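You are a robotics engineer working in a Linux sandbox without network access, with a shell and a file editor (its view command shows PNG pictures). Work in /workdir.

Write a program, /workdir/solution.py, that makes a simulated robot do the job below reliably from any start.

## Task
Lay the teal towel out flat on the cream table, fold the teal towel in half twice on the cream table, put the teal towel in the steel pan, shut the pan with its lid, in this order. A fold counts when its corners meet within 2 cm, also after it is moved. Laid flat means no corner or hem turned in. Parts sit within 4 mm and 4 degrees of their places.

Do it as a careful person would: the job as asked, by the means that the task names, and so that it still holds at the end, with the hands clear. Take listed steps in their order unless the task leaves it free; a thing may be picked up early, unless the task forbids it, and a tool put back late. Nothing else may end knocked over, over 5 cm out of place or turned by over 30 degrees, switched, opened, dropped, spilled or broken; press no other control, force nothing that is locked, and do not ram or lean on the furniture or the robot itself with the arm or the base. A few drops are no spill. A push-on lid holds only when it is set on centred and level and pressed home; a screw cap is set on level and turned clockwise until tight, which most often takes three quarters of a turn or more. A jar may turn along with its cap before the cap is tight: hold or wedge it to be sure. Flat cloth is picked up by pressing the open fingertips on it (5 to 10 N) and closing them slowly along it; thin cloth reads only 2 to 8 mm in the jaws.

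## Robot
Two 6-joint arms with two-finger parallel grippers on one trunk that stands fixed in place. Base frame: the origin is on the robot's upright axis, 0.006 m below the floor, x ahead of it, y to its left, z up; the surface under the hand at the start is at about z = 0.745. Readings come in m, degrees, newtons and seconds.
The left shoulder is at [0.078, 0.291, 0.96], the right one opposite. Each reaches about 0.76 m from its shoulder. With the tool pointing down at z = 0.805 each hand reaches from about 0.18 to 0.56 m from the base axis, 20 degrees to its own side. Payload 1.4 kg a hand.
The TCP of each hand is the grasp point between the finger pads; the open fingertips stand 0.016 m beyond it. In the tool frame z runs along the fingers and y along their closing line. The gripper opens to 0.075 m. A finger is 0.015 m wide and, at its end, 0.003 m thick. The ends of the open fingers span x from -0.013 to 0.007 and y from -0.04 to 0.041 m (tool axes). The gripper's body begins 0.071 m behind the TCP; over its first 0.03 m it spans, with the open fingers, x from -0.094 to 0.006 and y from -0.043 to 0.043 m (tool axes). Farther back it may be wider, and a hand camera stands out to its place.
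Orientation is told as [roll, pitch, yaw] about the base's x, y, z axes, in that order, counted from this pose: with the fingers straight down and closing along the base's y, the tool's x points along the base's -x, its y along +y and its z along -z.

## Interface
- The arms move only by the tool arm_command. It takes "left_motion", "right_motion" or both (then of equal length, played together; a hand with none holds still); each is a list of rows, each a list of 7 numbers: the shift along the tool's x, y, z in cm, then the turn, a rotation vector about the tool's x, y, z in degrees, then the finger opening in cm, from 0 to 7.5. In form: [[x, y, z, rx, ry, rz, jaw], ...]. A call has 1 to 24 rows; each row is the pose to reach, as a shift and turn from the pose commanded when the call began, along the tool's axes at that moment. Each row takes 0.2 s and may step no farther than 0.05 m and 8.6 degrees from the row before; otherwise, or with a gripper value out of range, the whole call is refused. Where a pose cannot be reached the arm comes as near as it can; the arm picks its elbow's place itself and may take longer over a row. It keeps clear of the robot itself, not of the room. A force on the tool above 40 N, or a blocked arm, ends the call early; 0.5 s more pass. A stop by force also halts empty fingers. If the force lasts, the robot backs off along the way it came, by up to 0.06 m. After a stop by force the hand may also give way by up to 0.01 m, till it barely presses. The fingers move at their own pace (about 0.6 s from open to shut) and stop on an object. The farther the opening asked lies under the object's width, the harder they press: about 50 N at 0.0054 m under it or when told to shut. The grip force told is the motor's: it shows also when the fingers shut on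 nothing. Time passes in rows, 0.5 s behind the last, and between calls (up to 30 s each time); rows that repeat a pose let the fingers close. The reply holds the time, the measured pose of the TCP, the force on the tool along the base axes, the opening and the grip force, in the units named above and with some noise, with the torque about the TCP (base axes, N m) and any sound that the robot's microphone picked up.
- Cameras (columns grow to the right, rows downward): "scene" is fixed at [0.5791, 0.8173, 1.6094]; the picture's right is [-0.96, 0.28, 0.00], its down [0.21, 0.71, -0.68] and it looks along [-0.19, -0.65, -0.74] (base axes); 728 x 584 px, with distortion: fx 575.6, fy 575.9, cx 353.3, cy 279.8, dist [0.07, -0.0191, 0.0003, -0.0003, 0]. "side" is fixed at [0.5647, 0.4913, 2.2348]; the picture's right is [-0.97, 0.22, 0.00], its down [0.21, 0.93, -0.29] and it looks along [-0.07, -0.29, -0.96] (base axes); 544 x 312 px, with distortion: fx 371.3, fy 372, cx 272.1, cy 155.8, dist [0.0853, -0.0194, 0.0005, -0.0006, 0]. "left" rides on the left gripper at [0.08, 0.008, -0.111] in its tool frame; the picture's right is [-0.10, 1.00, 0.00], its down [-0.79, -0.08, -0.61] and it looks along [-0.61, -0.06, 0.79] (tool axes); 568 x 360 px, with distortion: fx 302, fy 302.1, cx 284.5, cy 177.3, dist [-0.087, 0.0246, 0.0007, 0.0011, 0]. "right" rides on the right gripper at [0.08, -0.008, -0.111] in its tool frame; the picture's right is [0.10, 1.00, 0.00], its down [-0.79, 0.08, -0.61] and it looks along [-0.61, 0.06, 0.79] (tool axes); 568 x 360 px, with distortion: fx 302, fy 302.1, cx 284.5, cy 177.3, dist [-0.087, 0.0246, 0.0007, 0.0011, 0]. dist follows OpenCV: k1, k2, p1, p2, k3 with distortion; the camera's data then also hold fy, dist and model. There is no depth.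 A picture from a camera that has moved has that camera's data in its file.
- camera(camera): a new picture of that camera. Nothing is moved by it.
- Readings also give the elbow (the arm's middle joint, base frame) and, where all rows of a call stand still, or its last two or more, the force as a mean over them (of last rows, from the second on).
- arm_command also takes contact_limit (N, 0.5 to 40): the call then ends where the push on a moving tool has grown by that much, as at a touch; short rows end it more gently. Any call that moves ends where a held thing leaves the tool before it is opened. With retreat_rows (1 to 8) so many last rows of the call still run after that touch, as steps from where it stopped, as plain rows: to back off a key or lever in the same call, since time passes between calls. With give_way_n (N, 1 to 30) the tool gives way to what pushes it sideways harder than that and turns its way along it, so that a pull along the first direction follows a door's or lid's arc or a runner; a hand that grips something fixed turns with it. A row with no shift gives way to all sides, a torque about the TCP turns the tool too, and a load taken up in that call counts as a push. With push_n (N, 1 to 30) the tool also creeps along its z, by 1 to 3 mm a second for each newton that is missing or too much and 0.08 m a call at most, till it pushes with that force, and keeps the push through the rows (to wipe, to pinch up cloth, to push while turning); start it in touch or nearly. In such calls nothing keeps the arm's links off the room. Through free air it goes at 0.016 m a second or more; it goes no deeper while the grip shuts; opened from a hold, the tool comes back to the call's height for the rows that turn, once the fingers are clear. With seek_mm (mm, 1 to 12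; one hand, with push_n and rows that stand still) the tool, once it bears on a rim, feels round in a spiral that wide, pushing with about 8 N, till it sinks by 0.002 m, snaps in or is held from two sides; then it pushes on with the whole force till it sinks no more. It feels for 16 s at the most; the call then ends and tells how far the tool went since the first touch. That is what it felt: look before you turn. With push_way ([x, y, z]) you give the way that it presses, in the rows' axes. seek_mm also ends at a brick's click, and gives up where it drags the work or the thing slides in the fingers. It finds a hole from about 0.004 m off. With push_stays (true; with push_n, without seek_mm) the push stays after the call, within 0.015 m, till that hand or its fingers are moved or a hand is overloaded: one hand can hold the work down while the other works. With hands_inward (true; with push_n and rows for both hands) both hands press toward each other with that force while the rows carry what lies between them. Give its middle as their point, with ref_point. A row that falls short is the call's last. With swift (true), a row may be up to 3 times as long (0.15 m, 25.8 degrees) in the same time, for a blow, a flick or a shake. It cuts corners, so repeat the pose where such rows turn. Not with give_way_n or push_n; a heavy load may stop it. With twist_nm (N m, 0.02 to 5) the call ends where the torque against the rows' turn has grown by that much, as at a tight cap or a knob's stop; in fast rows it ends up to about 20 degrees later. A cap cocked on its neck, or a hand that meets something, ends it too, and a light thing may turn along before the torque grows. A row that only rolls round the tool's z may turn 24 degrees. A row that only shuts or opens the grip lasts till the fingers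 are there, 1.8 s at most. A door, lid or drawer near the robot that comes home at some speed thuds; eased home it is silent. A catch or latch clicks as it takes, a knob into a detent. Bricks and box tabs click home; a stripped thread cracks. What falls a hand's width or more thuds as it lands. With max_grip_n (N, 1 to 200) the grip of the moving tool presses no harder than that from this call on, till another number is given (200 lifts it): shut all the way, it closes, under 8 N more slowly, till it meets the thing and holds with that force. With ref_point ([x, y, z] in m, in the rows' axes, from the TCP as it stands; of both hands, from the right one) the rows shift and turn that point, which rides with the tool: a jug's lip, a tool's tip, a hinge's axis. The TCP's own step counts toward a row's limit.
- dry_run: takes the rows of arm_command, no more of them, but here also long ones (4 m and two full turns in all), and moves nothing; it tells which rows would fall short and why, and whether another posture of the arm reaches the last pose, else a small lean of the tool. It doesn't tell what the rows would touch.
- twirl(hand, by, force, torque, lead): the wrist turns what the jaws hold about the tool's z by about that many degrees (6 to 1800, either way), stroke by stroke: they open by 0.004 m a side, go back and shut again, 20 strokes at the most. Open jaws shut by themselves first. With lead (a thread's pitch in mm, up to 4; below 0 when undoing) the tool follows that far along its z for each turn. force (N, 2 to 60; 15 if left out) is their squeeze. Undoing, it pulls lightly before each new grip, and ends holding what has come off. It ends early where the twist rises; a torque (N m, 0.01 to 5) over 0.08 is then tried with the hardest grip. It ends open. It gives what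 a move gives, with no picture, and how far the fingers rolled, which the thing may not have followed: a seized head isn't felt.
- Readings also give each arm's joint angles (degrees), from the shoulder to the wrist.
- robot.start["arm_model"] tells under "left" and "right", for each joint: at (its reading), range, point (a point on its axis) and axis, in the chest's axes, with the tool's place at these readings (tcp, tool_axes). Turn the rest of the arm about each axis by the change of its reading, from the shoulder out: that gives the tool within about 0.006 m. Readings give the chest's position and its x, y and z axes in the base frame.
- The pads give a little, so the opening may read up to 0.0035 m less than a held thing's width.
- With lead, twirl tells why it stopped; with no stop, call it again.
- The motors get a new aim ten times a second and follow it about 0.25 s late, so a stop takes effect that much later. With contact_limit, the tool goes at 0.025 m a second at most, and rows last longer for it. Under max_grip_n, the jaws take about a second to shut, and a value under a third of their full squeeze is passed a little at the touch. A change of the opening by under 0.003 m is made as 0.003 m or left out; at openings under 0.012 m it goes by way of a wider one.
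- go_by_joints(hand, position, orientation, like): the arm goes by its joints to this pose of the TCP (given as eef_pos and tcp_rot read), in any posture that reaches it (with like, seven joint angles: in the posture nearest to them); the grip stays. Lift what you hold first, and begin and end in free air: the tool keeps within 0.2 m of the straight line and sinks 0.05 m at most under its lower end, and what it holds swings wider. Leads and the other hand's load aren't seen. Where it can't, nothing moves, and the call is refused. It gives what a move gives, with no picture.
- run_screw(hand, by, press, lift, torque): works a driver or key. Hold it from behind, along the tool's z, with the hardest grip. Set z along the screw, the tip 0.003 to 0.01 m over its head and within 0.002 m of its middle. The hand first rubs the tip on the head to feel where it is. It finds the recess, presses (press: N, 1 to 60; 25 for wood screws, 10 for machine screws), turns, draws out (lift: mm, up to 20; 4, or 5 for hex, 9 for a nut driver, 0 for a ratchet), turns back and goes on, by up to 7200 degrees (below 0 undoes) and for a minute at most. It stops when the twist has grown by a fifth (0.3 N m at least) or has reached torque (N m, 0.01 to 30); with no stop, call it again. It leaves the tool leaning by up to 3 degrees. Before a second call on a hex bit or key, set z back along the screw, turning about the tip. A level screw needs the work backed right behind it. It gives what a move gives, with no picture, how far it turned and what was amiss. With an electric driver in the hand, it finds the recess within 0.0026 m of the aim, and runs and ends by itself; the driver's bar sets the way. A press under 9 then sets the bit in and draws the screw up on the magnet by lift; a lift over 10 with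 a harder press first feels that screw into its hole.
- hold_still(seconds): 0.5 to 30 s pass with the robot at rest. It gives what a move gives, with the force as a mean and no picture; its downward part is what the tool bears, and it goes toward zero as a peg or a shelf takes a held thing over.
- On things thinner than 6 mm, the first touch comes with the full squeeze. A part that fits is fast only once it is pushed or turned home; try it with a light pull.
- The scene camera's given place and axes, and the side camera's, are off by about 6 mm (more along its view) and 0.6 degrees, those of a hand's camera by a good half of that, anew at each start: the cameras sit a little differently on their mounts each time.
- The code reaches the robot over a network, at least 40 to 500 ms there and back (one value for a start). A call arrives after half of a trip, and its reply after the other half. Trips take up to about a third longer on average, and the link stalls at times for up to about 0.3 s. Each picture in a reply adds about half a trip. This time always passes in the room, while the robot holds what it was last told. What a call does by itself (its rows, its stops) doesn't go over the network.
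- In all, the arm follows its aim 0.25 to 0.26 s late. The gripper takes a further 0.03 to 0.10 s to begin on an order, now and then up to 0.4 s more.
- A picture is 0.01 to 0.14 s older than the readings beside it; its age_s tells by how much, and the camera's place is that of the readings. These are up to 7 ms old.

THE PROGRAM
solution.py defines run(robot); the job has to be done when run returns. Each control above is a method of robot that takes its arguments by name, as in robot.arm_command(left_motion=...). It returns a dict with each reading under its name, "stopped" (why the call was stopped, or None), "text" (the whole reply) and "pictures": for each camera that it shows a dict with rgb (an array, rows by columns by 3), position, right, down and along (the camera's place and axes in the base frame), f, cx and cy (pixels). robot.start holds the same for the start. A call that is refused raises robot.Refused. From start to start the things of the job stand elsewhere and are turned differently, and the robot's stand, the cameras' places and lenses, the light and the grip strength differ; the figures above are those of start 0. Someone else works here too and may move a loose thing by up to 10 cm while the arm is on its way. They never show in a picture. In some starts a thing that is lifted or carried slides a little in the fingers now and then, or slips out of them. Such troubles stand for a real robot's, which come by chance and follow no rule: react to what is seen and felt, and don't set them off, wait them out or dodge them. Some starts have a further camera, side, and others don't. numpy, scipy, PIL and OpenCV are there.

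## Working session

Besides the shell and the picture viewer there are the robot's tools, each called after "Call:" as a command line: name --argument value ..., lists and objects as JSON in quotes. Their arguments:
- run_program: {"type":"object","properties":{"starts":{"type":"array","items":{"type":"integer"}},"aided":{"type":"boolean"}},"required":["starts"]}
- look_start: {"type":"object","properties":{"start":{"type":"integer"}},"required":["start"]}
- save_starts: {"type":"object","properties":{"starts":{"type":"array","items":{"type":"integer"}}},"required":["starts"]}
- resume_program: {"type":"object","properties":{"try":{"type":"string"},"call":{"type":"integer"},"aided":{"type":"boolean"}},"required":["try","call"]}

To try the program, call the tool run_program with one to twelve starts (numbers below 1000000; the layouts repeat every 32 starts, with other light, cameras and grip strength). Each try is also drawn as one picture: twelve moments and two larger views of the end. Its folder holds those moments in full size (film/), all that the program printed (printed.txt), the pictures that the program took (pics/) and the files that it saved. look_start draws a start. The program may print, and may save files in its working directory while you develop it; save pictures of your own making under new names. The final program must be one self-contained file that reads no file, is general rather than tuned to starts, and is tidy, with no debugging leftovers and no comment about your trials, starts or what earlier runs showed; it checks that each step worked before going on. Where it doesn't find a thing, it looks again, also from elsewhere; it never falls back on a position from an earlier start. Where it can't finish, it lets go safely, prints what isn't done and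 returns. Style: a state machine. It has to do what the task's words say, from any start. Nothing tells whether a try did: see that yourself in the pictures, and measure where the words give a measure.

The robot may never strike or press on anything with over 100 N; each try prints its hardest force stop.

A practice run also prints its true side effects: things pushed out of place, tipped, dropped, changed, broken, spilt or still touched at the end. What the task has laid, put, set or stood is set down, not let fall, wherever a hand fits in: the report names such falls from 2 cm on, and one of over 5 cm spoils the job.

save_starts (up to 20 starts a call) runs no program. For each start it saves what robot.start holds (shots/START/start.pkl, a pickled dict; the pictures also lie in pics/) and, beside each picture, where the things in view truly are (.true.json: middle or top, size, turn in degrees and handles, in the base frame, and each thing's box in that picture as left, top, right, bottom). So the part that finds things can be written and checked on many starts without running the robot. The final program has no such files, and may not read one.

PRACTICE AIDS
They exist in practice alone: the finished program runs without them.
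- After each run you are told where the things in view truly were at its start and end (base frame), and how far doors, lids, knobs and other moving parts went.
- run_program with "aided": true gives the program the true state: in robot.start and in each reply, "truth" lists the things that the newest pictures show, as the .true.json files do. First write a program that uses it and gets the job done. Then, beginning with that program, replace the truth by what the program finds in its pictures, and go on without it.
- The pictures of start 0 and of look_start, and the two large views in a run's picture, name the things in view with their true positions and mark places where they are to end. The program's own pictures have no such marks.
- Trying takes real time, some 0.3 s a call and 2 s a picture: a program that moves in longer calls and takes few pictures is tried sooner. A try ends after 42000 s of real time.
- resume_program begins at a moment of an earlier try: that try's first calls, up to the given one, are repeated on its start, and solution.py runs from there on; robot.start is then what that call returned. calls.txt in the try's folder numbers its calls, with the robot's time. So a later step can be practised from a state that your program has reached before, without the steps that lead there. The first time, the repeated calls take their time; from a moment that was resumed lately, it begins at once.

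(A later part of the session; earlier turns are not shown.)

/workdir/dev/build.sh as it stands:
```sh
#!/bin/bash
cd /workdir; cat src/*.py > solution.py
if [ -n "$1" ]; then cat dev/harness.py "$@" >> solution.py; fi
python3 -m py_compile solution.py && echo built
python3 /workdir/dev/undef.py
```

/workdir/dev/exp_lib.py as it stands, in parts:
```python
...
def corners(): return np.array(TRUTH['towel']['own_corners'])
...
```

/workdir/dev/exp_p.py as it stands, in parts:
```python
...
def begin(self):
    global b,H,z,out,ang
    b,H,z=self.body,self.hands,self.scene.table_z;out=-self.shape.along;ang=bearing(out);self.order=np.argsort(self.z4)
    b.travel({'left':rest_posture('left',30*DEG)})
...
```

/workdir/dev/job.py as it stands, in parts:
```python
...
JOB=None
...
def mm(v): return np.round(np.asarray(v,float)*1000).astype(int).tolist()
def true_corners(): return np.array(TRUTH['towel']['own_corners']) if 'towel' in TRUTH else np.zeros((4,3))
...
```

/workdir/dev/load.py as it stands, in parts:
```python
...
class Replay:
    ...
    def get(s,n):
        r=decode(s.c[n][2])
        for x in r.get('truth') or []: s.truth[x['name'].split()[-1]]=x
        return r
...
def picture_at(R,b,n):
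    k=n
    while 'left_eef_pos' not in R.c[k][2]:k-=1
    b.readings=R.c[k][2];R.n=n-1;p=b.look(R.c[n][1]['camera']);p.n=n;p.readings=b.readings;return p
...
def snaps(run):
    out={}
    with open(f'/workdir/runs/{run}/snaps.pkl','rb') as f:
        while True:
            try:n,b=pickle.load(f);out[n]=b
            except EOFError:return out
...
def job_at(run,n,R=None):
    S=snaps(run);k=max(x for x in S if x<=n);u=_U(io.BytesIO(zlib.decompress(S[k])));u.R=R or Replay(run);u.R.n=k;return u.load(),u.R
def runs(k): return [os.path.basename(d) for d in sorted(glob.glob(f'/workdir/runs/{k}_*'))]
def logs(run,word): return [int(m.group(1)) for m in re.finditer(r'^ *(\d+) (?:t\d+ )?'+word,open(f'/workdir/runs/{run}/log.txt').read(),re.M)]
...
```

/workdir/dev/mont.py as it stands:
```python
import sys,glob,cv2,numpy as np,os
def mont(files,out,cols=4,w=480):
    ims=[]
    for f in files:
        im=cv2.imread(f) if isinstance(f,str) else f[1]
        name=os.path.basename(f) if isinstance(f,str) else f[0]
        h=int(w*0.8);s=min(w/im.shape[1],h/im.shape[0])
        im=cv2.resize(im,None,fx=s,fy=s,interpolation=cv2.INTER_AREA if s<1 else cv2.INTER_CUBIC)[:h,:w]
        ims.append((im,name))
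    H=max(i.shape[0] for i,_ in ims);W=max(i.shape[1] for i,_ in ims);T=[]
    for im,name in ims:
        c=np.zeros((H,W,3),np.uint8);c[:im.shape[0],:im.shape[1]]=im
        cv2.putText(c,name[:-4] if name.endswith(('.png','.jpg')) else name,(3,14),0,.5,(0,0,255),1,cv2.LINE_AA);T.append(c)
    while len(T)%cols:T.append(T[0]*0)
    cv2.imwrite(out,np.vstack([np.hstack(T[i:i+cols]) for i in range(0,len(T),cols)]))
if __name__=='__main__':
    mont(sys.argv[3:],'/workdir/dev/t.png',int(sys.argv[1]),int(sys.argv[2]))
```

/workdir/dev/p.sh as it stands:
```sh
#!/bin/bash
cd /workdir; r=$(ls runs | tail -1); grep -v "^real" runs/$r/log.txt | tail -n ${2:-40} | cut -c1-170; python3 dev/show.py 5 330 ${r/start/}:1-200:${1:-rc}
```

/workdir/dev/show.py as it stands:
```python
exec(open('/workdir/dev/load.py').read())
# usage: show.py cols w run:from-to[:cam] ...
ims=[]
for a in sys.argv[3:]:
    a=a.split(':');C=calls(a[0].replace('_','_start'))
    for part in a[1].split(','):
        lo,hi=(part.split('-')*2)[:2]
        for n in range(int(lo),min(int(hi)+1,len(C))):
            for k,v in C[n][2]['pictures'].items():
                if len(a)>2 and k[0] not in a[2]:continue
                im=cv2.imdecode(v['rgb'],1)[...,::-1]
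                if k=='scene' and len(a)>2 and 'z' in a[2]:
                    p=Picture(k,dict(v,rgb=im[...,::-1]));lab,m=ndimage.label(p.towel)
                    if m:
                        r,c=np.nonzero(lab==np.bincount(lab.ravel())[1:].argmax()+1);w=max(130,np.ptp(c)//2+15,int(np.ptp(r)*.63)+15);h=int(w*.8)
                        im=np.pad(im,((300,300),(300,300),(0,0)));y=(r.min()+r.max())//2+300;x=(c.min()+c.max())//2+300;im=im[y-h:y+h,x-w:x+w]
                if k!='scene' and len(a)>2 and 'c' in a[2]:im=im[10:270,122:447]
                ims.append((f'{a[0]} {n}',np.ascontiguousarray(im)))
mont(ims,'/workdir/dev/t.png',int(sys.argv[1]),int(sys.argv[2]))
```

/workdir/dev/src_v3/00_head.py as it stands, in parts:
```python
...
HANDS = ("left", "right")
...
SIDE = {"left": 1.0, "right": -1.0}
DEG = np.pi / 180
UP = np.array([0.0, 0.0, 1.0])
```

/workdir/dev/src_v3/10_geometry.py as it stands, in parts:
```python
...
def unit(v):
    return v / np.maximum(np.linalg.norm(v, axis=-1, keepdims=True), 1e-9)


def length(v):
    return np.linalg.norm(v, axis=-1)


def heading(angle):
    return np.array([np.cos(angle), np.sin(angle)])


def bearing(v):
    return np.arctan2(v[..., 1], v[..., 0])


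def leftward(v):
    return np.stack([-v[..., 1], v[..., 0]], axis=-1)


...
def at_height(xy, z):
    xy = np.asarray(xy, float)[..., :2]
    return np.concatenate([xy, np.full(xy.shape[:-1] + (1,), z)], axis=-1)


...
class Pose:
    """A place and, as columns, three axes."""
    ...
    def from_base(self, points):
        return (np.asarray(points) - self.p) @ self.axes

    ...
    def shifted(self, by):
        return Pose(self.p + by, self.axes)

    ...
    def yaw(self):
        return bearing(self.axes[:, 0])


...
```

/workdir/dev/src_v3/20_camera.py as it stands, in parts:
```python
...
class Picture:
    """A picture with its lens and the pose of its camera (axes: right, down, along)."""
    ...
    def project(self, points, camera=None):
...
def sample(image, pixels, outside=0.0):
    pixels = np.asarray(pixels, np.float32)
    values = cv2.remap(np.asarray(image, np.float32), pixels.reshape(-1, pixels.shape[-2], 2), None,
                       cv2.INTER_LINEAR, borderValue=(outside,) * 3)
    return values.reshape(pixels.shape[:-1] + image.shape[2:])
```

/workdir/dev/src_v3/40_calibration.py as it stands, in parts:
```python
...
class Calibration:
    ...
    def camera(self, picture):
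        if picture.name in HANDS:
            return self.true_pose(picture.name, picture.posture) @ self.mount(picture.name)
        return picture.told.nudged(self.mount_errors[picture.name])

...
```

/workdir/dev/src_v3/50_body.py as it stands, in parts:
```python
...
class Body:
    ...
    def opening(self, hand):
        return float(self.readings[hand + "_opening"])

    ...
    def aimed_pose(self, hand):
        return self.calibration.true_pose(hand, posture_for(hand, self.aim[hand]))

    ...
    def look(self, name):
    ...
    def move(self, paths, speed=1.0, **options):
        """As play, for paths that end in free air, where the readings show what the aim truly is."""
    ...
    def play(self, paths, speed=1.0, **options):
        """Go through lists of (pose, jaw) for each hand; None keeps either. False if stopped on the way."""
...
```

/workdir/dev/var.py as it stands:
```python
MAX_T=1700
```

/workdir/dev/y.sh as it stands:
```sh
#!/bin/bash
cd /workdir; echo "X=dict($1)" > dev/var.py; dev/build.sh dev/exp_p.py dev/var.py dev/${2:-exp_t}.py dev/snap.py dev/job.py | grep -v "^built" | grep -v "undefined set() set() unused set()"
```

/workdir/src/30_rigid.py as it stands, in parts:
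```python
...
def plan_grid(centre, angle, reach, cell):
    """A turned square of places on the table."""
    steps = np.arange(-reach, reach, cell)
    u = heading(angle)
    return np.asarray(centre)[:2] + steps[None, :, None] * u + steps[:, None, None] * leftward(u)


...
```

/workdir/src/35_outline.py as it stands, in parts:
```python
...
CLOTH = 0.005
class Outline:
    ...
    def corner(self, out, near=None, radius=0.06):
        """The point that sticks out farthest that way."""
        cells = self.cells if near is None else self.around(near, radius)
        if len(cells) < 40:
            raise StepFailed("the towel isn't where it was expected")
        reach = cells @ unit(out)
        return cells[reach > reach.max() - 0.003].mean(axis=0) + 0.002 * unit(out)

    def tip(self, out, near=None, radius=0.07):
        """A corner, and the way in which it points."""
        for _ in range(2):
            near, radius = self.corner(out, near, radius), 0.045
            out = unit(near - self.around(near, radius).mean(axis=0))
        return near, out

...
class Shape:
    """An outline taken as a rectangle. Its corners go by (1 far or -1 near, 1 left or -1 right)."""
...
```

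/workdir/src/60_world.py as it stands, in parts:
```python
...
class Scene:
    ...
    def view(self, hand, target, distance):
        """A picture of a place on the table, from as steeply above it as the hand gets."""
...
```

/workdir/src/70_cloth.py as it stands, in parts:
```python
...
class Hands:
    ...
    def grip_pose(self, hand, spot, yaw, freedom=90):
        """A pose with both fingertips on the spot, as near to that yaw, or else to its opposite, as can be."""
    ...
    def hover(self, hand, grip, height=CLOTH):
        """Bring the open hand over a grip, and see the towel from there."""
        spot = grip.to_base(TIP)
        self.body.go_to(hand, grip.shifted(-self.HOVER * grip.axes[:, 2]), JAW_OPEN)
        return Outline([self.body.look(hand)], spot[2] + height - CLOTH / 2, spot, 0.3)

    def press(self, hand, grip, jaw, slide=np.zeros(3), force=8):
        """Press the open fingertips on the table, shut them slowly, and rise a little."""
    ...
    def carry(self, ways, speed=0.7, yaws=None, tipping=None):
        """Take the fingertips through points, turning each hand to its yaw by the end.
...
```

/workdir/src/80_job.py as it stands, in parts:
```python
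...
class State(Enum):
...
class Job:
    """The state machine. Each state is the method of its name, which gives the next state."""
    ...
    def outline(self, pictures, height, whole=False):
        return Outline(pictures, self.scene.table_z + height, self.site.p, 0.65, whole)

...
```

View /workdir/dev/t.png

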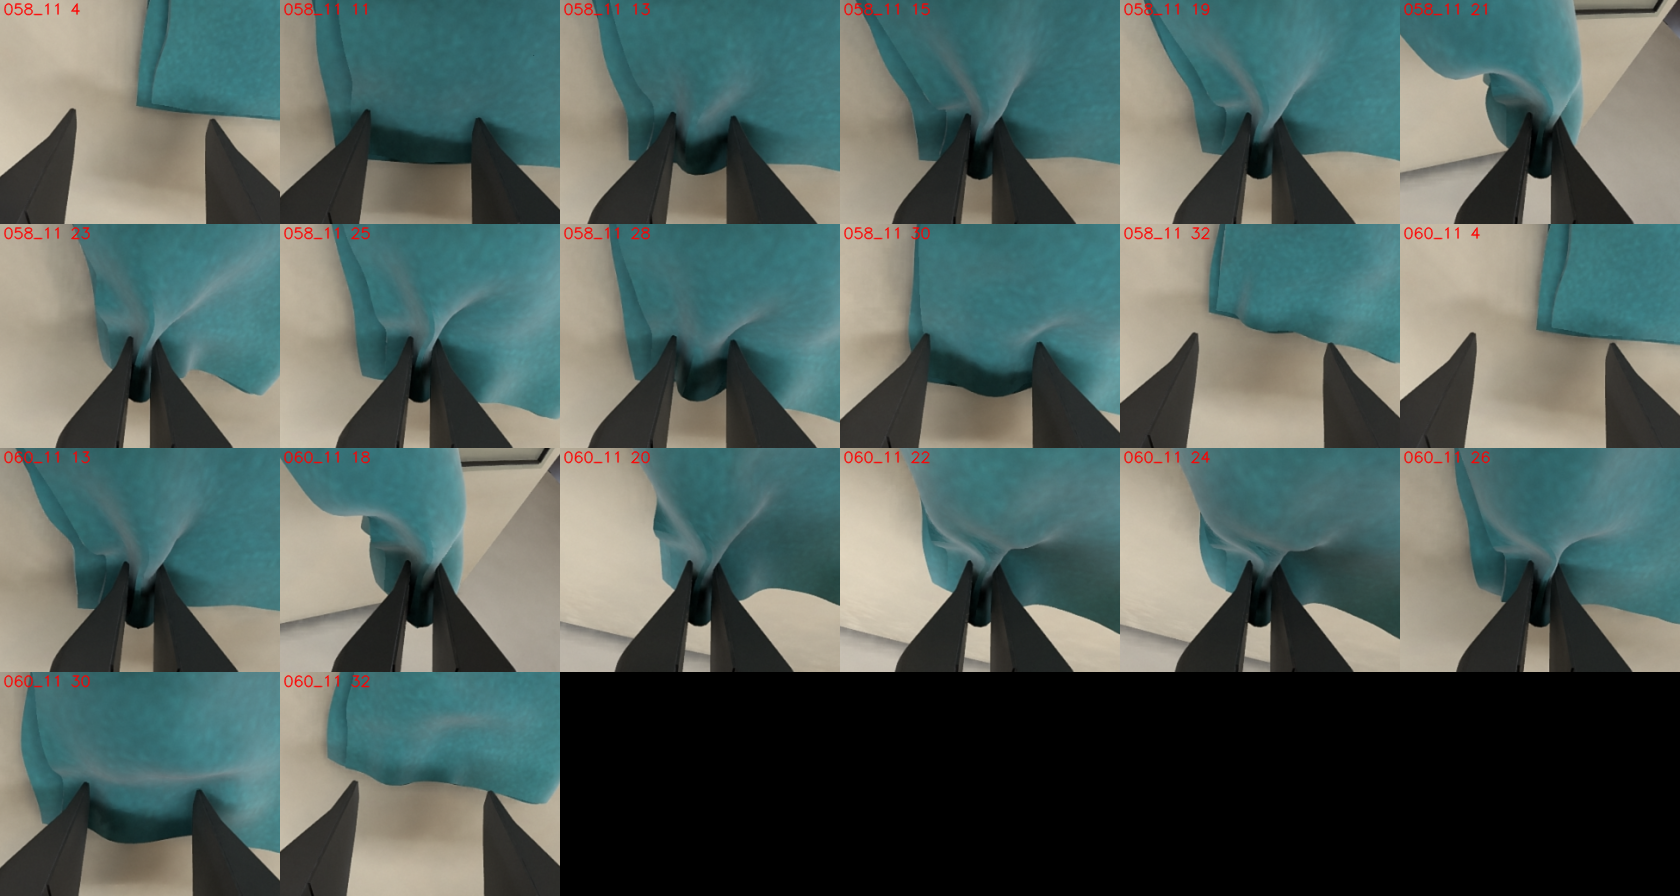

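```bash
cd /workdir; cat > dev/exp_w.py <<'E'
def tw(tag,u):
    b=JOB.body;z=JOB.scene.table_z;b.look('right');c=(true_corners()-UP*z)[JOB.order];org=b.tip('right')-UP*z
    g=lambda v:'%3d,%3d,%3d'%tuple(mm([(v-org)[:2]@leftward(u),-(v-org)[:2]@u,v[2]]))
    print(f"~{ROBOT.n:3d} {tag:6s} o{b.opening('right')*1000:4.1f} z{org[2]*1000:3.0f} |",' '.join(g(v) for v in c),'G',mm(length(c[:,None,:2]-c[:,:2]).max()))
def _stow(self):
    begin(self);u=out;corner=self.shape.corners[1,-1];centre=self.site.p[:2]+[-.045,0]
    for x in X.get('seq',[{}]):
        Y=dict(X,**x);v=leftward(u);J=Y['jaw'];spot=lambda c:c-Y['a']*u-Y['b']*v;yaw=bearing(u)+Y['rho']*DEG
        o=H.hover('right',H.grip_pose('right',spot(corner),yaw,0),.012);corner=o.corner(u+v,corner)
        H.press('right',H.grip_pose('right',spot(corner),yaw,0),J,force=Y.get('f',10));tw('up',u)
        rel=b.yaw('right')-bearing(u);a=self.site.yaw-np.pi/2;w=heading(a);P=(.111-Y['a'])*w+(.074-Y['b'])*leftward(w);d=unit(P);L=length(P)+.133
        pt=lambda s,h:at_height(centre+s*d,z+h)
        H.carry({'right':[b.tip('right')+UP*.1,pt(-.05,.3)]},.5,{'right':a+rel});tw('hang',w)
        H.carry({'right':[pt(-.125,L),pt(-.133+.29*L,.76*L),pt(-.133+.7*L,.42*L),pt(length(P),Y.get('h',.04))]},.5);tw('low',w)
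        pose=b.aimed_pose('right')
        if Y.get('air'):
            b.move({'right':[(pose.shifted(at_height(s*d,up)),j) for s,up,j in ((0,0,J),(.005,0,J),(.012,0,J),(.015,.06,J))]},.25)
        else:
            H.carry({'right':[pt(length(P)+.01,.014)]},.3);tw('down',w);pose=b.aimed_pose('right')
            b.play({'right':[(pose.shifted(at_height(.01*s*d,-.01)),J*s) for s in np.arange(1,7)/6]},.3);tw('open',w)
            b.move({'right':[(pose.shifted(UP*.06),None)]},.4)
        H.carry({'right':[b.tip('right')+UP*.04]});tw('after',w)
        S=Shape(self.outline([self.scene.view('right',centre,.36)],2*CLOTH,True),a+np.pi/2);print('~ w',mm(S.widths),'l',mm(S.lengths),'yaw',round((S.yaw-a)/DEG-90),'off',mm(S.centre-centre))
        u=-S.along;corner=S.corners[1,-1]
    return State.INSPECT
Job.stow=_stow
E
dev/y.sh 'a=.042,b=.036,rho=45,jaw=.06,seq=[{},dict(air=1)]' exp_w
```

```text
undefined set() set() unused {'tr', 'find_edge', 'touch'}
```

Call:
resume_program --try "046_start11" --call 391 --aided true

```text
start 11: the program ran to its end; ended at 759 s after 51 calls; force stops 0; side effects: none; picture: runs/067_start11/film.png
truly, at the start (base frame, m): teal towel middle [0.391, -0.135, 0.771], its own corners [[0.479, -0.072, 0.756], [0.402, -0.22, 0.753], [0.45, -0.175, 0.793], [0.278, -0.04, 0.753]], 26% lying open; cream table top [0.468, -0.143, 0.75], turned -99.0 degrees; steel pan top [0.409, -0.467, 0.754], turned 40.0 degrees; steel pan middle [0.409, -0.467, 0.78], turned 40.0 degrees; clear pan lid middle [0.476, 0.196, 0.77], turned -138.0 degrees
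truly, at the end (base frame, m): teal towel middle [0.362, 0.038, 0.765], its own corners [[0.426, 0.03, 0.753], [0.43, -0.116, 0.764], [0.457, -0.116, 0.763], [0.437, 0.031, 0.758]], 28% lying open; cream table top [0.468, -0.143, 0.75], turned -99.0 degrees; steel pan top [0.409, -0.467, 0.754], turned 40.0 degrees; steel pan middle [0.409, -0.467, 0.78], turned 40.0 degrees; clear pan lid middle [0.372, 0.362, 0.77], turned -94.0 degrees
```

```bash
cd /workdir; sed -i 's/show.py 5 330/show.py 8 220/' dev/p.sh; dev/p.sh
```

```text
1 t688 STOW 
~ 16 up     o 5.6 z 15 |  26,-40,  2  38,-37,  9  33,-36, 30  23,-26, 32 G 19
~ 18 hang   o 5.1 z279 |  71, -2,  2  81, -1,  5  30,-35,288  15,-28,293 G 71
~ 20 low    o 5.0 z 42 |   4,107,  2  14,108,  6  42,-23, 57  21,-24, 60 G 135
~ 22 down   o 5.0 z 19 |  -1,116,  2   9,117,  6  42,-21, 36  21,-24, 37 G 144
~ 24 open   o60.2 z 10 |   2,124,  2  13,126,  6  60, -9, 17  29,-15,  3 G 145
~ 27 after  o60.2 z104 |   6,122,  2  17,124,  6  66,-10, 16  38,-13,  2 G 145
~ w [168, 97] l [221, 267] yaw 14 off [-9, 29]
~ 42 up     o10.9 z 17 |   0, 91,  2  11, 91,  6  34,-41, 27  13,-28,  7 G 137
~ 44 hang   o10.4 z289 |  72,  4,  2  83,  4,  7  29,-43,290  12,-25,273 G 77
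~ 46 low    o10.3 z 45 |   6,105,  2  17,106,  7  32,-40, 49  14,-23, 31 G 147
~ 49 after  o60.4 z133 |   4,124,  2  15,125,  7  35,-22, 12   8,-22, 13 G 149
~ w [172, 93] l [203, 283] yaw 8 off [-19, 37]
51 stop at inspect
```

View /workdir/dev/t.png

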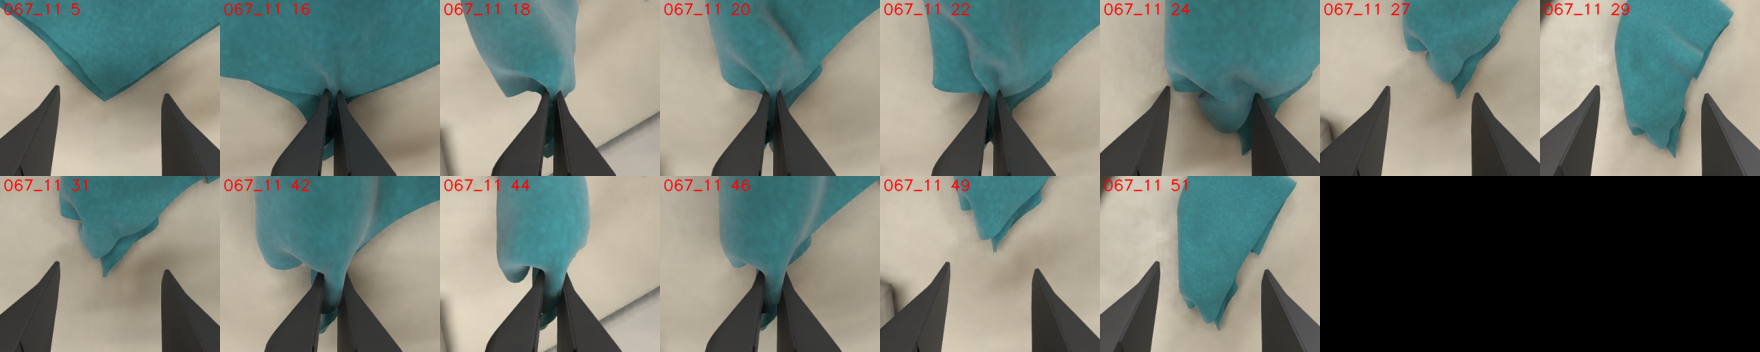

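```bash
cd /workdir; sed -i "s/J,force=Y.get('f',10))/J,at_height(-heading(yaw)*Y.get('sl',0),0),force=Y.get('f',7))/" dev/exp_w.py; dev/y.sh 'a=.017,b=.017,rho=45,jaw=.075,sl=.015,seq=[dict(air=1),{}]' exp_w
```

```text
undefined set() set() unused {'tr', 'touch', 'find_edge'}
```

Call:
resume_program --try "046_start11" --call 391 --aided true

```text
start 11: the program ran to its end; ended at 752 s after 49 calls; force stops 0; side effects: none; picture: runs/068_start11/film.png
truly, at the start (base frame, m): teal towel middle [0.391, -0.135, 0.771], its own corners [[0.479, -0.072, 0.756], [0.402, -0.22, 0.753], [0.45, -0.175, 0.793], [0.278, -0.04, 0.753]], 26% lying open; cream table top [0.468, -0.143, 0.75], turned -99.0 degrees; steel pan top [0.409, -0.467, 0.754], turned 40.0 degrees; steel pan middle [0.409, -0.467, 0.78], turned 40.0 degrees; clear pan lid middle [0.476, 0.196, 0.77], turned -138.0 degrees
truly, at the end (base frame, m): teal towel middle [0.379, -0.036, 0.772], its own corners [[0.445, -0.119, 0.753], [0.458, -0.128, 0.775], [0.461, -0.138, 0.765], [0.459, -0.12, 0.758]], 22% lying open; cream table top [0.468, -0.143, 0.75], turned -99.0 degrees; steel pan top [0.409, -0.467, 0.754], turned 40.0 degrees; steel pan middle [0.409, -0.467, 0.78], turned 40.0 degrees; clear pan lid middle [0.372, 0.362, 0.77], turned -94.0 degrees
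```

```bash
cd /workdir; dev/p.sh
```

```text
1 t688 STOW 
~ 15 up     o 9.0 z 19 |  11, -5, 19  14, -9, 22  18,-19, 38   1, -3, 59 G 23
~ 17 hang   o 8.7 z294 |   6, -6,294   9,-10,296  10,-23,309 -16, -9,334 G 30
~ 19 low    o 8.1 z 47 |  10, -2, 49  13, -6, 51  16,-16, 66  -3,  0, 92 G 25
~ 22 after  o74.7 z133 |  -3, 13,  2   9, 15,  2  11,  1,  5   6, 12, 18 G 18
~ w [153, 118] l [213, 189] yaw 8 off [-10, 2]
~ 36 up     o10.9 z 22 |   7, -5, 26  16,-10, 33  22,-24, 50  12, -4, 72 G 23
~ 38 hang   o10.7 z294 |   2, -3,293  11,-13,302  13,-31,317  -1,-17,342 G 30
~ 40 low    o10.2 z 48 |   4,  0, 48  14, -8, 58  20,-22, 76   9, -6,100 G 27
~ 42 down   o10.1 z 15 |   6,  0, 15  16, -8, 25  22,-22, 43  11, -5, 67 G 27
~ 44 open   o75.0 z  5 |   3, 10,  2  17,  9,  6  19, -9, 14  16,  1, 24 G 25
~ 47 after  o75.0 z106 |   9,  5,  2  23,  4,  7  25,-14, 14  22, -4, 24 G 25
~ w [155, 113] l [221, 192] yaw 6 off [1, -16]
49 stop at inspect
```

View /workdir/dev/t.png

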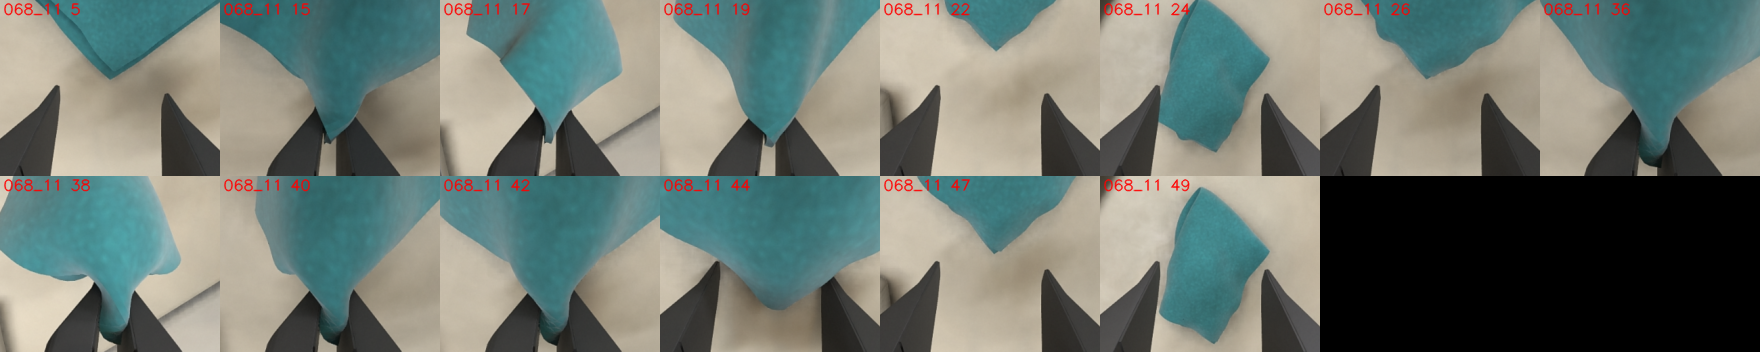

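```bash
cd /workdir; cat src/20_camera.py; cat > dev/t44.py <<'E'
exec(open('/workdir/dev/load.py').read())
# collect pictures of twice folded corners with truth
out=[]
for run in runs('066')+runs('054'):
    L=open(f'/workdir/runs/{run}/log.txt').read();ns=logs(run,'STOW')
    if not ns: continue
    job,R=job_at(run,ns[0]);b=job.body;z=job.scene.table_z;T=None;rd=None
    for n,(name,kw,r) in enumerate(R.c):
        for x in r.get('truth') or []:
            if 'towel' in x['name']:T=np.array(x['own_corners'])
        if 'right_opening' in r: rd=r
        if name=='camera' and kw['camera']=='right' and T is not None and n>200 and rd['right_opening']>.07 and length(T[:,None,:2]-T[:,:2]).max()<.06 and T[:,2].max()<z+.05:
            p=picture_at(R,b,n);T=T[np.argsort(T[:,2])];d=p.camera.p-T.mean(0)
            out.append(dict(run=run,n=n,T=T,z=z,raw=r['pictures']['right'],cam=(p.camera.p,p.camera.axes),hidden=np.packbits(p.hidden>0),fresh=min(abs(n-k) for k in ns)<6,yaw=job.site.yaw,dist=length(d),el=np.arcsin(unit(d)[2])/DEG,az=bearing(d)/DEG))
pickle.dump(out,open('/workdir/dev/corners.pkl','wb'))
print(len(out));print([(o['n'],round(o['dist'],2),round(o['el']),round(o['az'])) for o in out[:30]])
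E
python3 dev/t44.py
```

```text
# ---------------------------------------------------------------- pictures

class Picture:
    """A picture with its lens and the pose of its camera (axes: right, down, along)."""

    def __init__(self, name, data):
        self.name = name
        self.rgb = np.asarray(data["rgb"], np.uint8)
        self.focal = np.array([data["f"], data.get("fy", data["f"])], float)
        self.middle = np.array([data["cx"], data["cy"]], float)
        self.dist = np.asarray(data.get("dist", np.zeros(5)), float)
        axes = np.column_stack([data["right"], data["down"], data["along"]])
        self.told = Pose(np.asarray(data["position"], float), turn(turn_vector(axes)))
        self.camera = self.told
        self.posture = None
        self.hidden = np.zeros(self.rgb.shape[:2], np.uint8)

    def project(self, points, camera=None):
        local = (camera or self.camera).from_base(points)
        x, y = np.moveaxis(local[..., :2] / np.maximum(local[..., 2:], 1e-3), -1, 0)
        k1, k2, p1, p2, k3 = self.dist
        r2 = np.minimum(x * x + y * y, 1.8)
        xy = np.clip(x * y, -1, 1)
        gain = 1 + r2 * (k1 + r2 * (k2 + r2 * k3))
        bent = np.stack([x * gain + 2 * p1 * xy + p2 * (r2 + 2 * np.minimum(x * x, 1.8)),
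                         y * gain + 2 * p2 * xy + p1 * (r2 + 2 * np.minimum(y * y, 1.8))], axis=-1)
        return np.clip(bent * self.focal + self.middle, -2e4, 2e4)

    def hide_balls(self, balls):
        for ball, pixel, local in zip(balls, self.project(balls[:, :3]), self.camera.from_base(balls[:, :3])):
            if local[2] > 0.45 * length(local):
                radius = self.focal[0] * ball[3] * length(local) / local[2] ** 2
                cv2.circle(self.hidden, pixel.round().astype(int).tolist(), int(radius), 1, -1)

    def hide_hull(self, points):
        local = self.camera.from_base(points)
        ahead = points[local[:, 2] > 0.4 * length(local)]
        if len(ahead) > 2:
            cv2.fillConvexPoly(self.hidden, cv2.convexHull(self.project(ahead).round().astype(np.int32)), 1)

    def hide_fingers(self, tool, jaw):
        """Mask the fingers and the body of a hand."""
        for side in (1, -1):
            self.hide_hull(tool.to_base((FINGER + [0, jaw / 2, 0]) * [1, side, 1]))
        self.hide_hull(tool.to_base(box_corners(PALM)))

    @cached_property
    def smooth(self):
        return cv2.GaussianBlur(self.rgb.astype(np.float32), (0, 0), 0.7)

    @cached_property
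    def tealness(self):
        """How much more green and blue than red each pixel is, beyond the bright table's share."""
        red, green, blue = np.moveaxis(self.smooth + 6, 2, 0)
        ratio = np.log((green + blue) / 2 / red)
        bright = red >= 0.75 * np.percentile(red[::4, ::4], 96)
        return ratio - np.percentile(ratio[bright], 30)

    @cached_property
    def towel(self):
        """Mask of the teal pixels."""
        _, green, blue = np.moveaxis(self.smooth + 6, 2, 0)
        sure = ((self.tealness > 0.5) & (np.abs(np.log(green / blue)) < 0.32)).astype(np.uint8)
        sure = cv2.morphologyEx(sure, cv2.MORPH_OPEN, disc(1))
        grown = ndimage.binary_dilation(sure, iterations=40, mask=self.tealness > 0.4)
        grown = ndimage.binary_dilation(grown, iterations=4, mask=self.tealness > 0.29)
        return cv2.morphologyEx(grown.astype(np.uint8), cv2.MORPH_CLOSE, disc(2))

    @cached_property
    def grey(self):
        return np.log(self.smooth.mean(axis=2) + 8)

    @cached_property
    def clear_grey(self):
        """Log brightness; not a number on the robot and on the towel."""
        return np.where(cv2.dilate(self.hidden | self.towel, disc(3)) > 0, np.float32(np.nan), self.grey)

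    @cached_property
    def dark_lines(self):
        lines = cv2.morphologyEx(self.grey, cv2.MORPH_BLACKHAT, disc(9 if self.name in HANDS else 4))
        return np.where(np.isnan(self.clear_grey), np.float32(np.nan), lines)


def disc(radius):
    return cv2.getStructuringElement(cv2.MORPH_ELLIPSE, (2 * radius + 1,) * 2)


def sample(image, pixels, outside=0.0):
    pixels = np.asarray(pixels, np.float32)
    values = cv2.remap(np.asarray(image, np.float32), pixels.reshape(-1, pixels.shape[-2], 2), None,
                       cv2.INTER_LINEAR, borderValue=(outside,) * 3)
    return values.reshape(pixels.shape[:-1] + image.shape[2:])
469
[(294, np.float64(0.29), 86, 173), (297, np.float64(0.23), 33, -87), (299, np.float64(0.22), 64, -174), (318, np.float64(0.36), 70, 144), (320, np.float64(0.23), 66, 172), (338, np.float64(0.37), 67, 154), (344, np.float64(0.41), 69, -107), (541, np.float64(0.29), 86, -180), (544, np.float64(0.23), 32, -92), (546, np.float64(0.22), 64, -176), (755, np.float64(0.29), 85, 180), (758, np.float64(0.23), 32, -91), (760, np.float64(0.22), 65, -176), (777, np.float64(0.36), 69, 144), (779, np.float64(0.23), 66, 178), (797, np.float64(0.37), 66, 145), (803, np.float64(0.4), 72, -107), (241, np.float64(0.29), 84, 158), (244, np.float64(0.23), 31, -90), (246, np.float64(0.23), 61, -176), (262, np.float64(0.38), 68, 128), (268, np.float64(0.4), 78, -163), (466, np.float64(0.29), 84, 159), (469, np.float64(0.23), 31, -92), (471, np.float64(0.23), 59, -174), (490, np.float64(0.38), 64, 130), (492, np.float64(0.24), 61, -170), (510, np.float64(0.38), 66, 122), (512, np.float64(0.49), 53, -86), (514, np.float64(0.24), 63, -180)]
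```

```bash
cd /workdir; cat > dev/t45.py <<'E'
exec(open('/workdir/dev/load.py').read())
O=pickle.load(open('/workdir/dev/corners.pkl','rb'))
def pic(o):
    p=Picture('right',dict(o['raw'],rgb=cv2.imdecode(o['raw']['rgb'],1)));p.camera=Pose(*o['cam']);p.hidden=np.unpackbits(o['hidden']).reshape(p.hidden.shape);return p
def crop(o,r=.05,mark=True):
    p=pic(o);c=o['T'][:,:2].mean(0)+[-.02,.02];g=at_height(plan_grid(c,0,r,.0005),o['z']+.02)[::-1,::-1]
    im=sample(p.rgb,p.project(g));t=sample(p.towel,p.project(g))>.5
    return np.clip(im*170/np.percentile(im[t][:,1],80),0,255).astype(np.uint8)
if 't45' in sys.argv[0]:
    S=[o for o in O if eval(sys.argv[1])][::int(sys.argv[2])][:24]
    mont([(f"{o['run'][2:].replace('start','')} {o['n']} e{o['el']:.0f} a{o['az']:.0f}",crop(o)) for o in S],'/workdir/dev/t.png',8,200)
E
python3 dev/t45.py "o['fresh'] and o['el']>80" 2
```

```text
(no output)
```

View /workdir/dev/t.png

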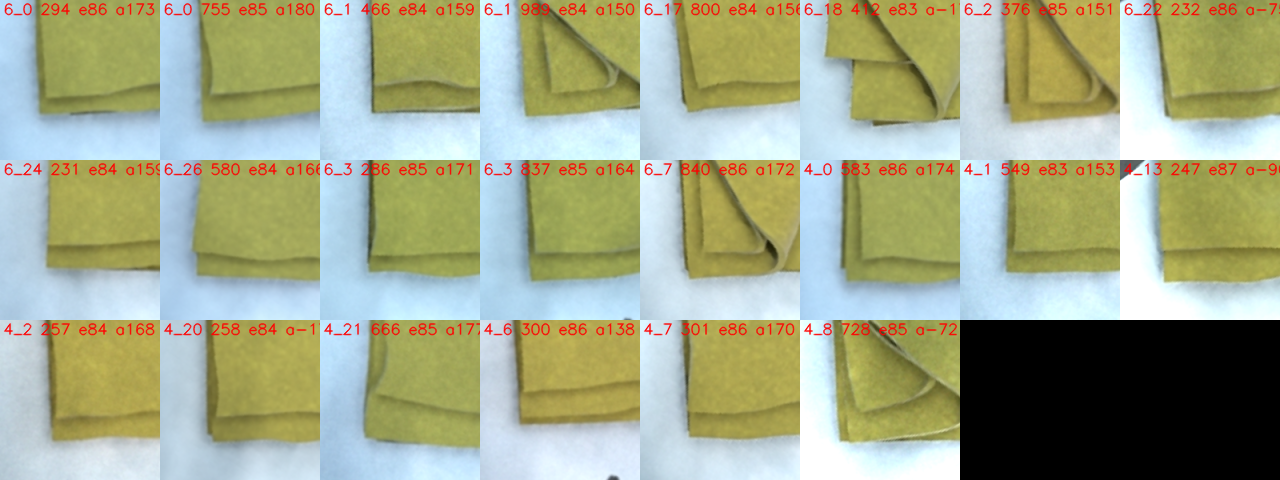

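```bash
cd /workdir; cat dev/t19.py; cat > dev/t46.py <<'E'
exec(open('/workdir/dev/load.py').read())
rows=[]
for run in sum((runs(k) for k in sys.argv[1:]),[]):
    ns=logs(run,'FOLD_ONCE');ins=logs(run,'INSPECT');S=snaps(run)
    if not ns: continue
    R=Replay(run)
    def T(n):
        while True:
            for x in R.c[n][2].get('truth') or []:
                if 'towel' in x['name']: return np.array(x['own_corners'])
            n-=1
    for n in ns:
        e=min([k for k in ins if k>n]+[9999]);nx=min([k for k in S if k>e]+[9999])
        if e-n>45 or nx==9999: continue
        job,_=job_at(run,n,R);b=job.body;site=job.site;c0=site.from_base(T(n));S0=job.shape;S1=job_at(run,nx,R)[0].shape
        last=max(k for k in range(n,e+1) if R.c[k][0]=='arm_command' and R.c[k][2]['left_opening']<.006 and R.c[k][2]['right_opening']<.006)
        for i,h in enumerate(HANDS):
            idx=np.argsort(-SIDE[h]*c0[:,1])[:2];near,far=idx[np.argsort(c0[idx,0])]
            k=max(k for k in range(n,e) if 'push_n' in R.c[k][1] and h+'_motion' in R.c[k][1])
            def at(k): b.readings=R.c[k][2];c=site.from_base(T(k));t=site.from_base(b.tip(h));return (c[near]-t)*1000,(c[far]-t)*1000
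            a0,a1,ah,al=at(k-1),at(k+1),at(last-1),at(last);ce=site.from_base(T(e+2))*1000
            rows.append(dict(run=run,n=n,h=h,touch=a0[0][0]+a0[1][0],shut=a1[0][0]+a1[1][0],hang=length(ah[1])-length(ah[0]),A=al[0],B=al[1],d=ce[far]-ce[near],w=(S1.widths[i]-S0.widths[i]/2)*1000,w1=S1.widths[i]*1000))
pickle.dump(rows,open('/workdir/dev/f1.pkl','wb'))
g=lambda k:np.array([r[k] for r in rows if abs(r['d'][0])<25])
d=g('d')[:,0]
for k,v in dict(touch=g('touch'),shut=g('shut'),A=g('A')[:,0],B=g('B')[:,0]).items():
    f=np.polyfit(v,d,1);print(k,v.mean().round(1),v.std().round(1),f.round(2),'res',(d-np.polyval(f,v)).std().round(1),'of',d.std().round(1),d.mean().round(1))
for k in 'w','w1':
    v=g(k);f=np.polyfit(v,abs(d),1);print(k,f,(abs(d)-np.polyval(f,v)).std(),abs(d).std())
for h in HANDS: print(h,g('touch')[g('h')==h].mean(),g('shut')[g('h')==h].mean(),d[g('h')==h].mean(),d[g('h')==h].std())
for r in sorted(rows,key=lambda r:r['d'][0]-r['shut']):
    if abs(r['d'][0]-r['shut'])>7: print(r['run'],r['n'],r['h'][0],round(r['touch']),round(r['shut']),r['A'].round(),r['B'].round(),r['d'].round(),round(r['w1']))
print(len(rows))
E
python3 dev/t46.py 066 054
```

```text
exec(open('/workdir/dev/load.py').read())
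f=lambda v:str((np.asarray(v)*1000).round().astype(int).tolist()).replace(' ','')
def corners_at(R,n):
    while not any('towel' in x['name'] for x in (R.c[n][2].get('truth') or [])) or R.c[n][0]!='camera': n-=1
    return np.array(next(x for x in R.c[n][2]['truth'] if 'towel' in x['name'])['own_corners'])
if __name__=='__main__':
  for run in sum([runs(a) for a in sys.argv[1:]],[]):
    R=None
    for n in logs(run,'FOLD_ONCE'):
        e=[k for k in logs(run,'shape') if k>n]
        if not e:continue
        job,R=job_at(run,n,R);S=job.site;a=S.from_base(corners_at(R,n));b=S.from_base(corners_at(R,e[0]));o=[]
        for h in HANDS:
            k=np.argsort(-SIDE[h]*a[:,1])[:2];k=k[np.argsort(a[k,0])];u=unit(a[k[1]]-a[k[0]])
            ks=[j for j in range(n,e[0]) if 'push_n' in R.c[j][1] and h+'_motion' in R.c[j][1]]
            if not ks:continue
            t=[]
            for j in (ks[0],ks[-1]): job.body.readings=R.c[j][2];t.append((S.from_base(job.body.tip(h))-a[k].mean(0))@u)
            o.append(f'{h[0]} tip{f(t)} tilt{job.body.pose(h).axes[2,1]*np.sign(job.body.pose(h).axes[0,1])/DEG:.0f} lean{np.arccos(-job.body.pose(h).axes[2,2])/DEG:.0f} o{job.body.opening(h)*1000:.1f} top-bot{f(b[k[1]]-b[k[0]])}')
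        print(run[:3],run[9:],n,*o)
touch 2.9 3.7 [0.37 1.69] res 6.7 of 6.9 2.8
shut 3.5 5.0 [0.45 1.2 ] res 6.5 of 6.9 2.8
A 122.7 6.7 [-0.63 80.42] res 5.4 of 6.9 2.8
B 125.3 6.0 [  0.5  -59.87] res 6.2 of 6.9 2.8
w [-0.191  4.231] 4.3411736050263485 4.595642697429826
w1 [-0.189 31.597] 4.33732164736436 4.595642697429826
left 2.510527872220809 4.5754095288452845 2.529411764705877 5.600605503596934
right 3.2988978756799776 2.427451633595998 2.985507246376801 7.884111253016868
066_start16 899 l 6 11 [128.  11. -11.] [118.  12.  -6.] [-10.   1.   5.] 145
054_start3 232 l 13 18 [122.  12. -14.] [120.  15.  -8.] [-2.  4.  6.] 136
054_start0 521 r 10 6 [129. -11. -15.] [115. -14.  -8.] [-14.  -2.   7.] 146
054_start14 170 r 4 2 [126. -15. -15.] [111. -15.  -9.] [-15.   0.   6.] 135
066_start3 220 l 5 15 [128.  15. -12.] [129.  16.  -6.] [1. 2. 6.] 139
054_start0 216 r 4 4 [127. -13. -15.] [118.  -7.  -9.] [-9.  6.  6.] 142
054_start2 555 r 3 7 [129. -13. -13.] [124. -13.  -8.] [-6.  0.  5.] 153
066_start1 924 r 9 6 [129. -13. -15.] [123. -20. -10.] [-5. -7.  5.] 137
054_start13 179 l 7 9 [118.  15. -17.] [116.  15. -10.] [-2.  0.  7.] 143
054_start13 607 r 5 3 [130.  -7. -12.] [122. -22.  -6.] [ -8. -15.   6.] 137
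054_start2 919 l 0 6 [127.   9. -12.] [123.  15.  -9.] [-4.  6.  2.] 141
054_start2 195 r 6 9 [114. -13. -14.] [113. -14.  -9.] [ 0. -1.  5.] 145
054_start14 745 l 10 14 [115.  16. -14.] [119.  15.  -5.] [ 5. -2. 11.] 134
054_start1 833 l 5 6 [130.  11.  -9.] [127.  13.  -3.] [-3.  2.  7.] 142
054_start14 170 l 2 3 [127.  11. -13.] [121.   9.  -7.] [-6. -2.  6.] 135
066_start7 777 r 6 7 [127. -13. -13.] [127. -13.  -7.] [-1.  0.  6.] 137
066_start1 177 l 4 11 [131.  14. -13.] [134.  15.  -7.] [3. 1. 6.] 140
066_start3 447 l 3 8 [129.  15. -13.] [129.  16.  -7.] [0. 1. 6.] 141
066_start1 402 l 0 7 [131.  11. -11.] [131.  13.  -2.] [0. 2. 9.] 142
054_start21 897 l 0 4 [123.  19. -13.] [120.  20.  -6.] [-3.  1.  7.] 137
066_start2 312 r 5 0 [128. -10. -14.] [121. -15.  -6.] [-7. -5.  8.] 133
066_start1 402 r 8 4 [128. -19. -15.] [126. -17. -10.] [-3.  2.  5.] 142
066_start26 752 l -3 2 [115.  15. -12.] [124.  12. -10.] [ 9. -3.  2.] 119
066_start2 674 l 0 4 [112.  17. -13.] [123.  14.  -5.] [11. -3.  8.] 131
066_start7 777 l -1 2 [115.  16. -15.] [125.  16.  -4.] [ 9.  0. 11.] 144
066_start22 804 r 1 5 [113. -13. -13.] [124. -12.  -8.] [12.  1.  5.] 118
066_start16 899 r 3 -4 [115. -18. -14.] [119. -15. -10.] [4. 3. 4.] 129
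066_start16 311 r 3 1 [113. -17. -14.] [123. -18.  -8.] [10. -1.  6.] 134
054_start21 897 r 5 3 [115. -15. -13.] [127. -14.  -8.] [12.  1.  5.] 127
066_start26 516 r 4 5 [117. -18. -12.] [131. -17.  -7.] [14.  2.  5.] 139
066_start2 921 l 2 7 [112.  13. -11.] [128.   9. -11.] [16. -5.  0.] 137
054_start3 817 r 4 3 [116. -20. -16.] [127. -18. -10.] [12.  2.  6.] 125
066_start17 736 l 0 -2 [116.   6. -12.] [124.   3.  -7.] [ 8. -3.  4.] 130
054_start1 833 r 4 0 [113. -18. -15.] [123. -15. -13.] [10.  3.  1.] 128
054_start14 459 r 5 2 [113. -18. -18.] [122. -16. -12.] [13.  3.  5.] 138
054_start20 812 r -2 -3 [115. -17. -14.] [124. -14.  -1.] [ 9.  4. 14.] 117
066_start16 738 r -3 -3 [119. -19. -11.] [128. -15.  -9.] [9. 3. 3.] 139
066_start6 332 l 1 -1 [120.  21. -12.] [131.   6.  -1.] [ 11. -15.  11.] 123
054_start21 604 r -3 -6 [121. -15. -14.] [127. -12. -10.] [6. 4. 4.] 134
066_start3 220 r 4 1 [114. -18. -14.] [128. -13. -13.] [14.  5.  1.] 121
066_start6 546 l 3 0 [114.  23. -15.] [126.   7.  -5.] [ 13. -16.  10.] 118
054_start3 232 r -1 -2 [114. -21. -18.] [126. -13. -18.] [12.  7.  0.] 124
054_start13 607 l -1 8 [106.  24. -16.] [150.   8. -16.] [ 44. -16.   0.] 153
138
```

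```bash
cd /workdir; grep -n "shape.*gaps\|shape.*GAP\|site\|STOP" runs/066_start16/log.txt runs/066_start6/log.txt | cut -d: -f3- | cut -c1-190
```

```text
     46 site [420, 60] 0 lid gap 96
     48 site [420, 60] 0 lid gap 97
   STOP 150 row 1 (right hand): the held thing left the tool
     225 shape [343, 46] yaw 0 area 0.065 size [154, 476] w [143, 135] l [468, 440] ang [104, 112, 53, 102] rag 13 | gaps [2, 2, 5] [0, 1, 6] at [[406, -164, 8], [414, 279, 8]]
     348 shape [341, 53] yaw -0 area 0.066 size [155, 466] w [143, 134] l [462, 440] ang [105, 109, 89, 102] rag 10 | gaps [10, -1, 6] [2, 0, 5] at [[409, -162, 8], [413, 282, 8]]
     374 shape [342, 164] yaw -1 area 0.034 size [154, 241] w [139, 150] l [226, 215] ang [126, 121, 114, 93] rag 9 | GAP 19 [[-11, -1, 2], [0, -2, 8], [8, -5, 14], [4, 8, 22]] at [412, 63]
     626 shape [343, 46] yaw 0 area 0.066 size [155, 476] w [141, 140] l [467, 439] ang [99, 122, 47, 107] rag 16 | gaps [8, 3, 3] [-2, 2, 5] at [[409, -160, 5], [411, 284, 8]]
     775 shape [345, 53] yaw -0 area 0.065 size [151, 463] w [124, 139] l [449, 440] ang [100, 147, 83, 112] rag 13 | gaps [9, 3, 3] [-1, 4, 5] at [[413, -160, 5], [410, 286, 8]]
   STOP 791 row 8 (left hand): the held thing left the tool
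     803 shape [340, 149] yaw -1 area 0.064 size [151, 447] w [139, 143] l [442, 427] ang [122, 103, 94, 111] rag 7 | gaps [10, 4, 2] [-12, 10, 8] at [[413, -69, 5], [408, 372, 11]]
     937 shape [342, 51] yaw -2 area 0.064 size [150, 466] w [145, 129] l [465, 434] ang [103, 95, 87, 107] rag 9 | gaps [4, 3, 4] [-10, 1, 5] at [[403, -162, 7], [411, 280, 8]]
   STOP 1009 row 18 (right hand): the held thing left the tool
     1017 site [420, 60] 0 lid gap 97
     41 site [420, 90] 0 lid gap 124
     43 site [420, 90] 0 lid gap 123
   STOP 130 row 3 (left hand): the held thing left the tool
   STOP 145 row 7 (left hand): the held thing left the tool
     155 site [420, 90] 0 lid gap 123
   STOP 277 row 3 (left hand): the held thing left the tool
     370 shape [348, 86] yaw 1 area 0.057 size [139, 462] w [123, 127] l [440, 423] ang [121, 133, 83, 125] rag 10 | gaps [-22, -13, 13] [11, -15, 11] at [[416, -129, 4], [404, 315, 4]]
     585 shape [347, 84] yaw 3 area 0.058 size [141, 467] w [118, 119] l [444, 429] ang [115, 137, 103, 129] rag 13 | gaps [17, 15, 2] [13, -16, 10] at [[416, -126, 13], [395, 317, 4]]
   STOP 621 row 1 (right hand): the held thing left the tool
   STOP 700 row 3 (left hand): the held thing left the tool
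     793 shape [348, 86] yaw 2 area 0.057 size [142, 457] w [126, 114] l [435, 430] ang [104, 132, 100, 130] rag 16 | gaps [11, 11, 1] [6, -10, 7] at [[409, -128, 8], [401, 314, 4]]
   STOP 804 row 3 (left hand): the held thing left the tool
   STOP 977 row 3 (left hand): the held thing left the tool
```

```bash
cd /workdir; python3 dev/show.py 6 300 066_6:368-370,583-585:lr 066_16:223-225,773-775:lr 066_22:840-842:lr 066_3:258-260,485-487:lr 066_26:786-788:lr 066_2:957-959:lr
```

```text
(no output)
```

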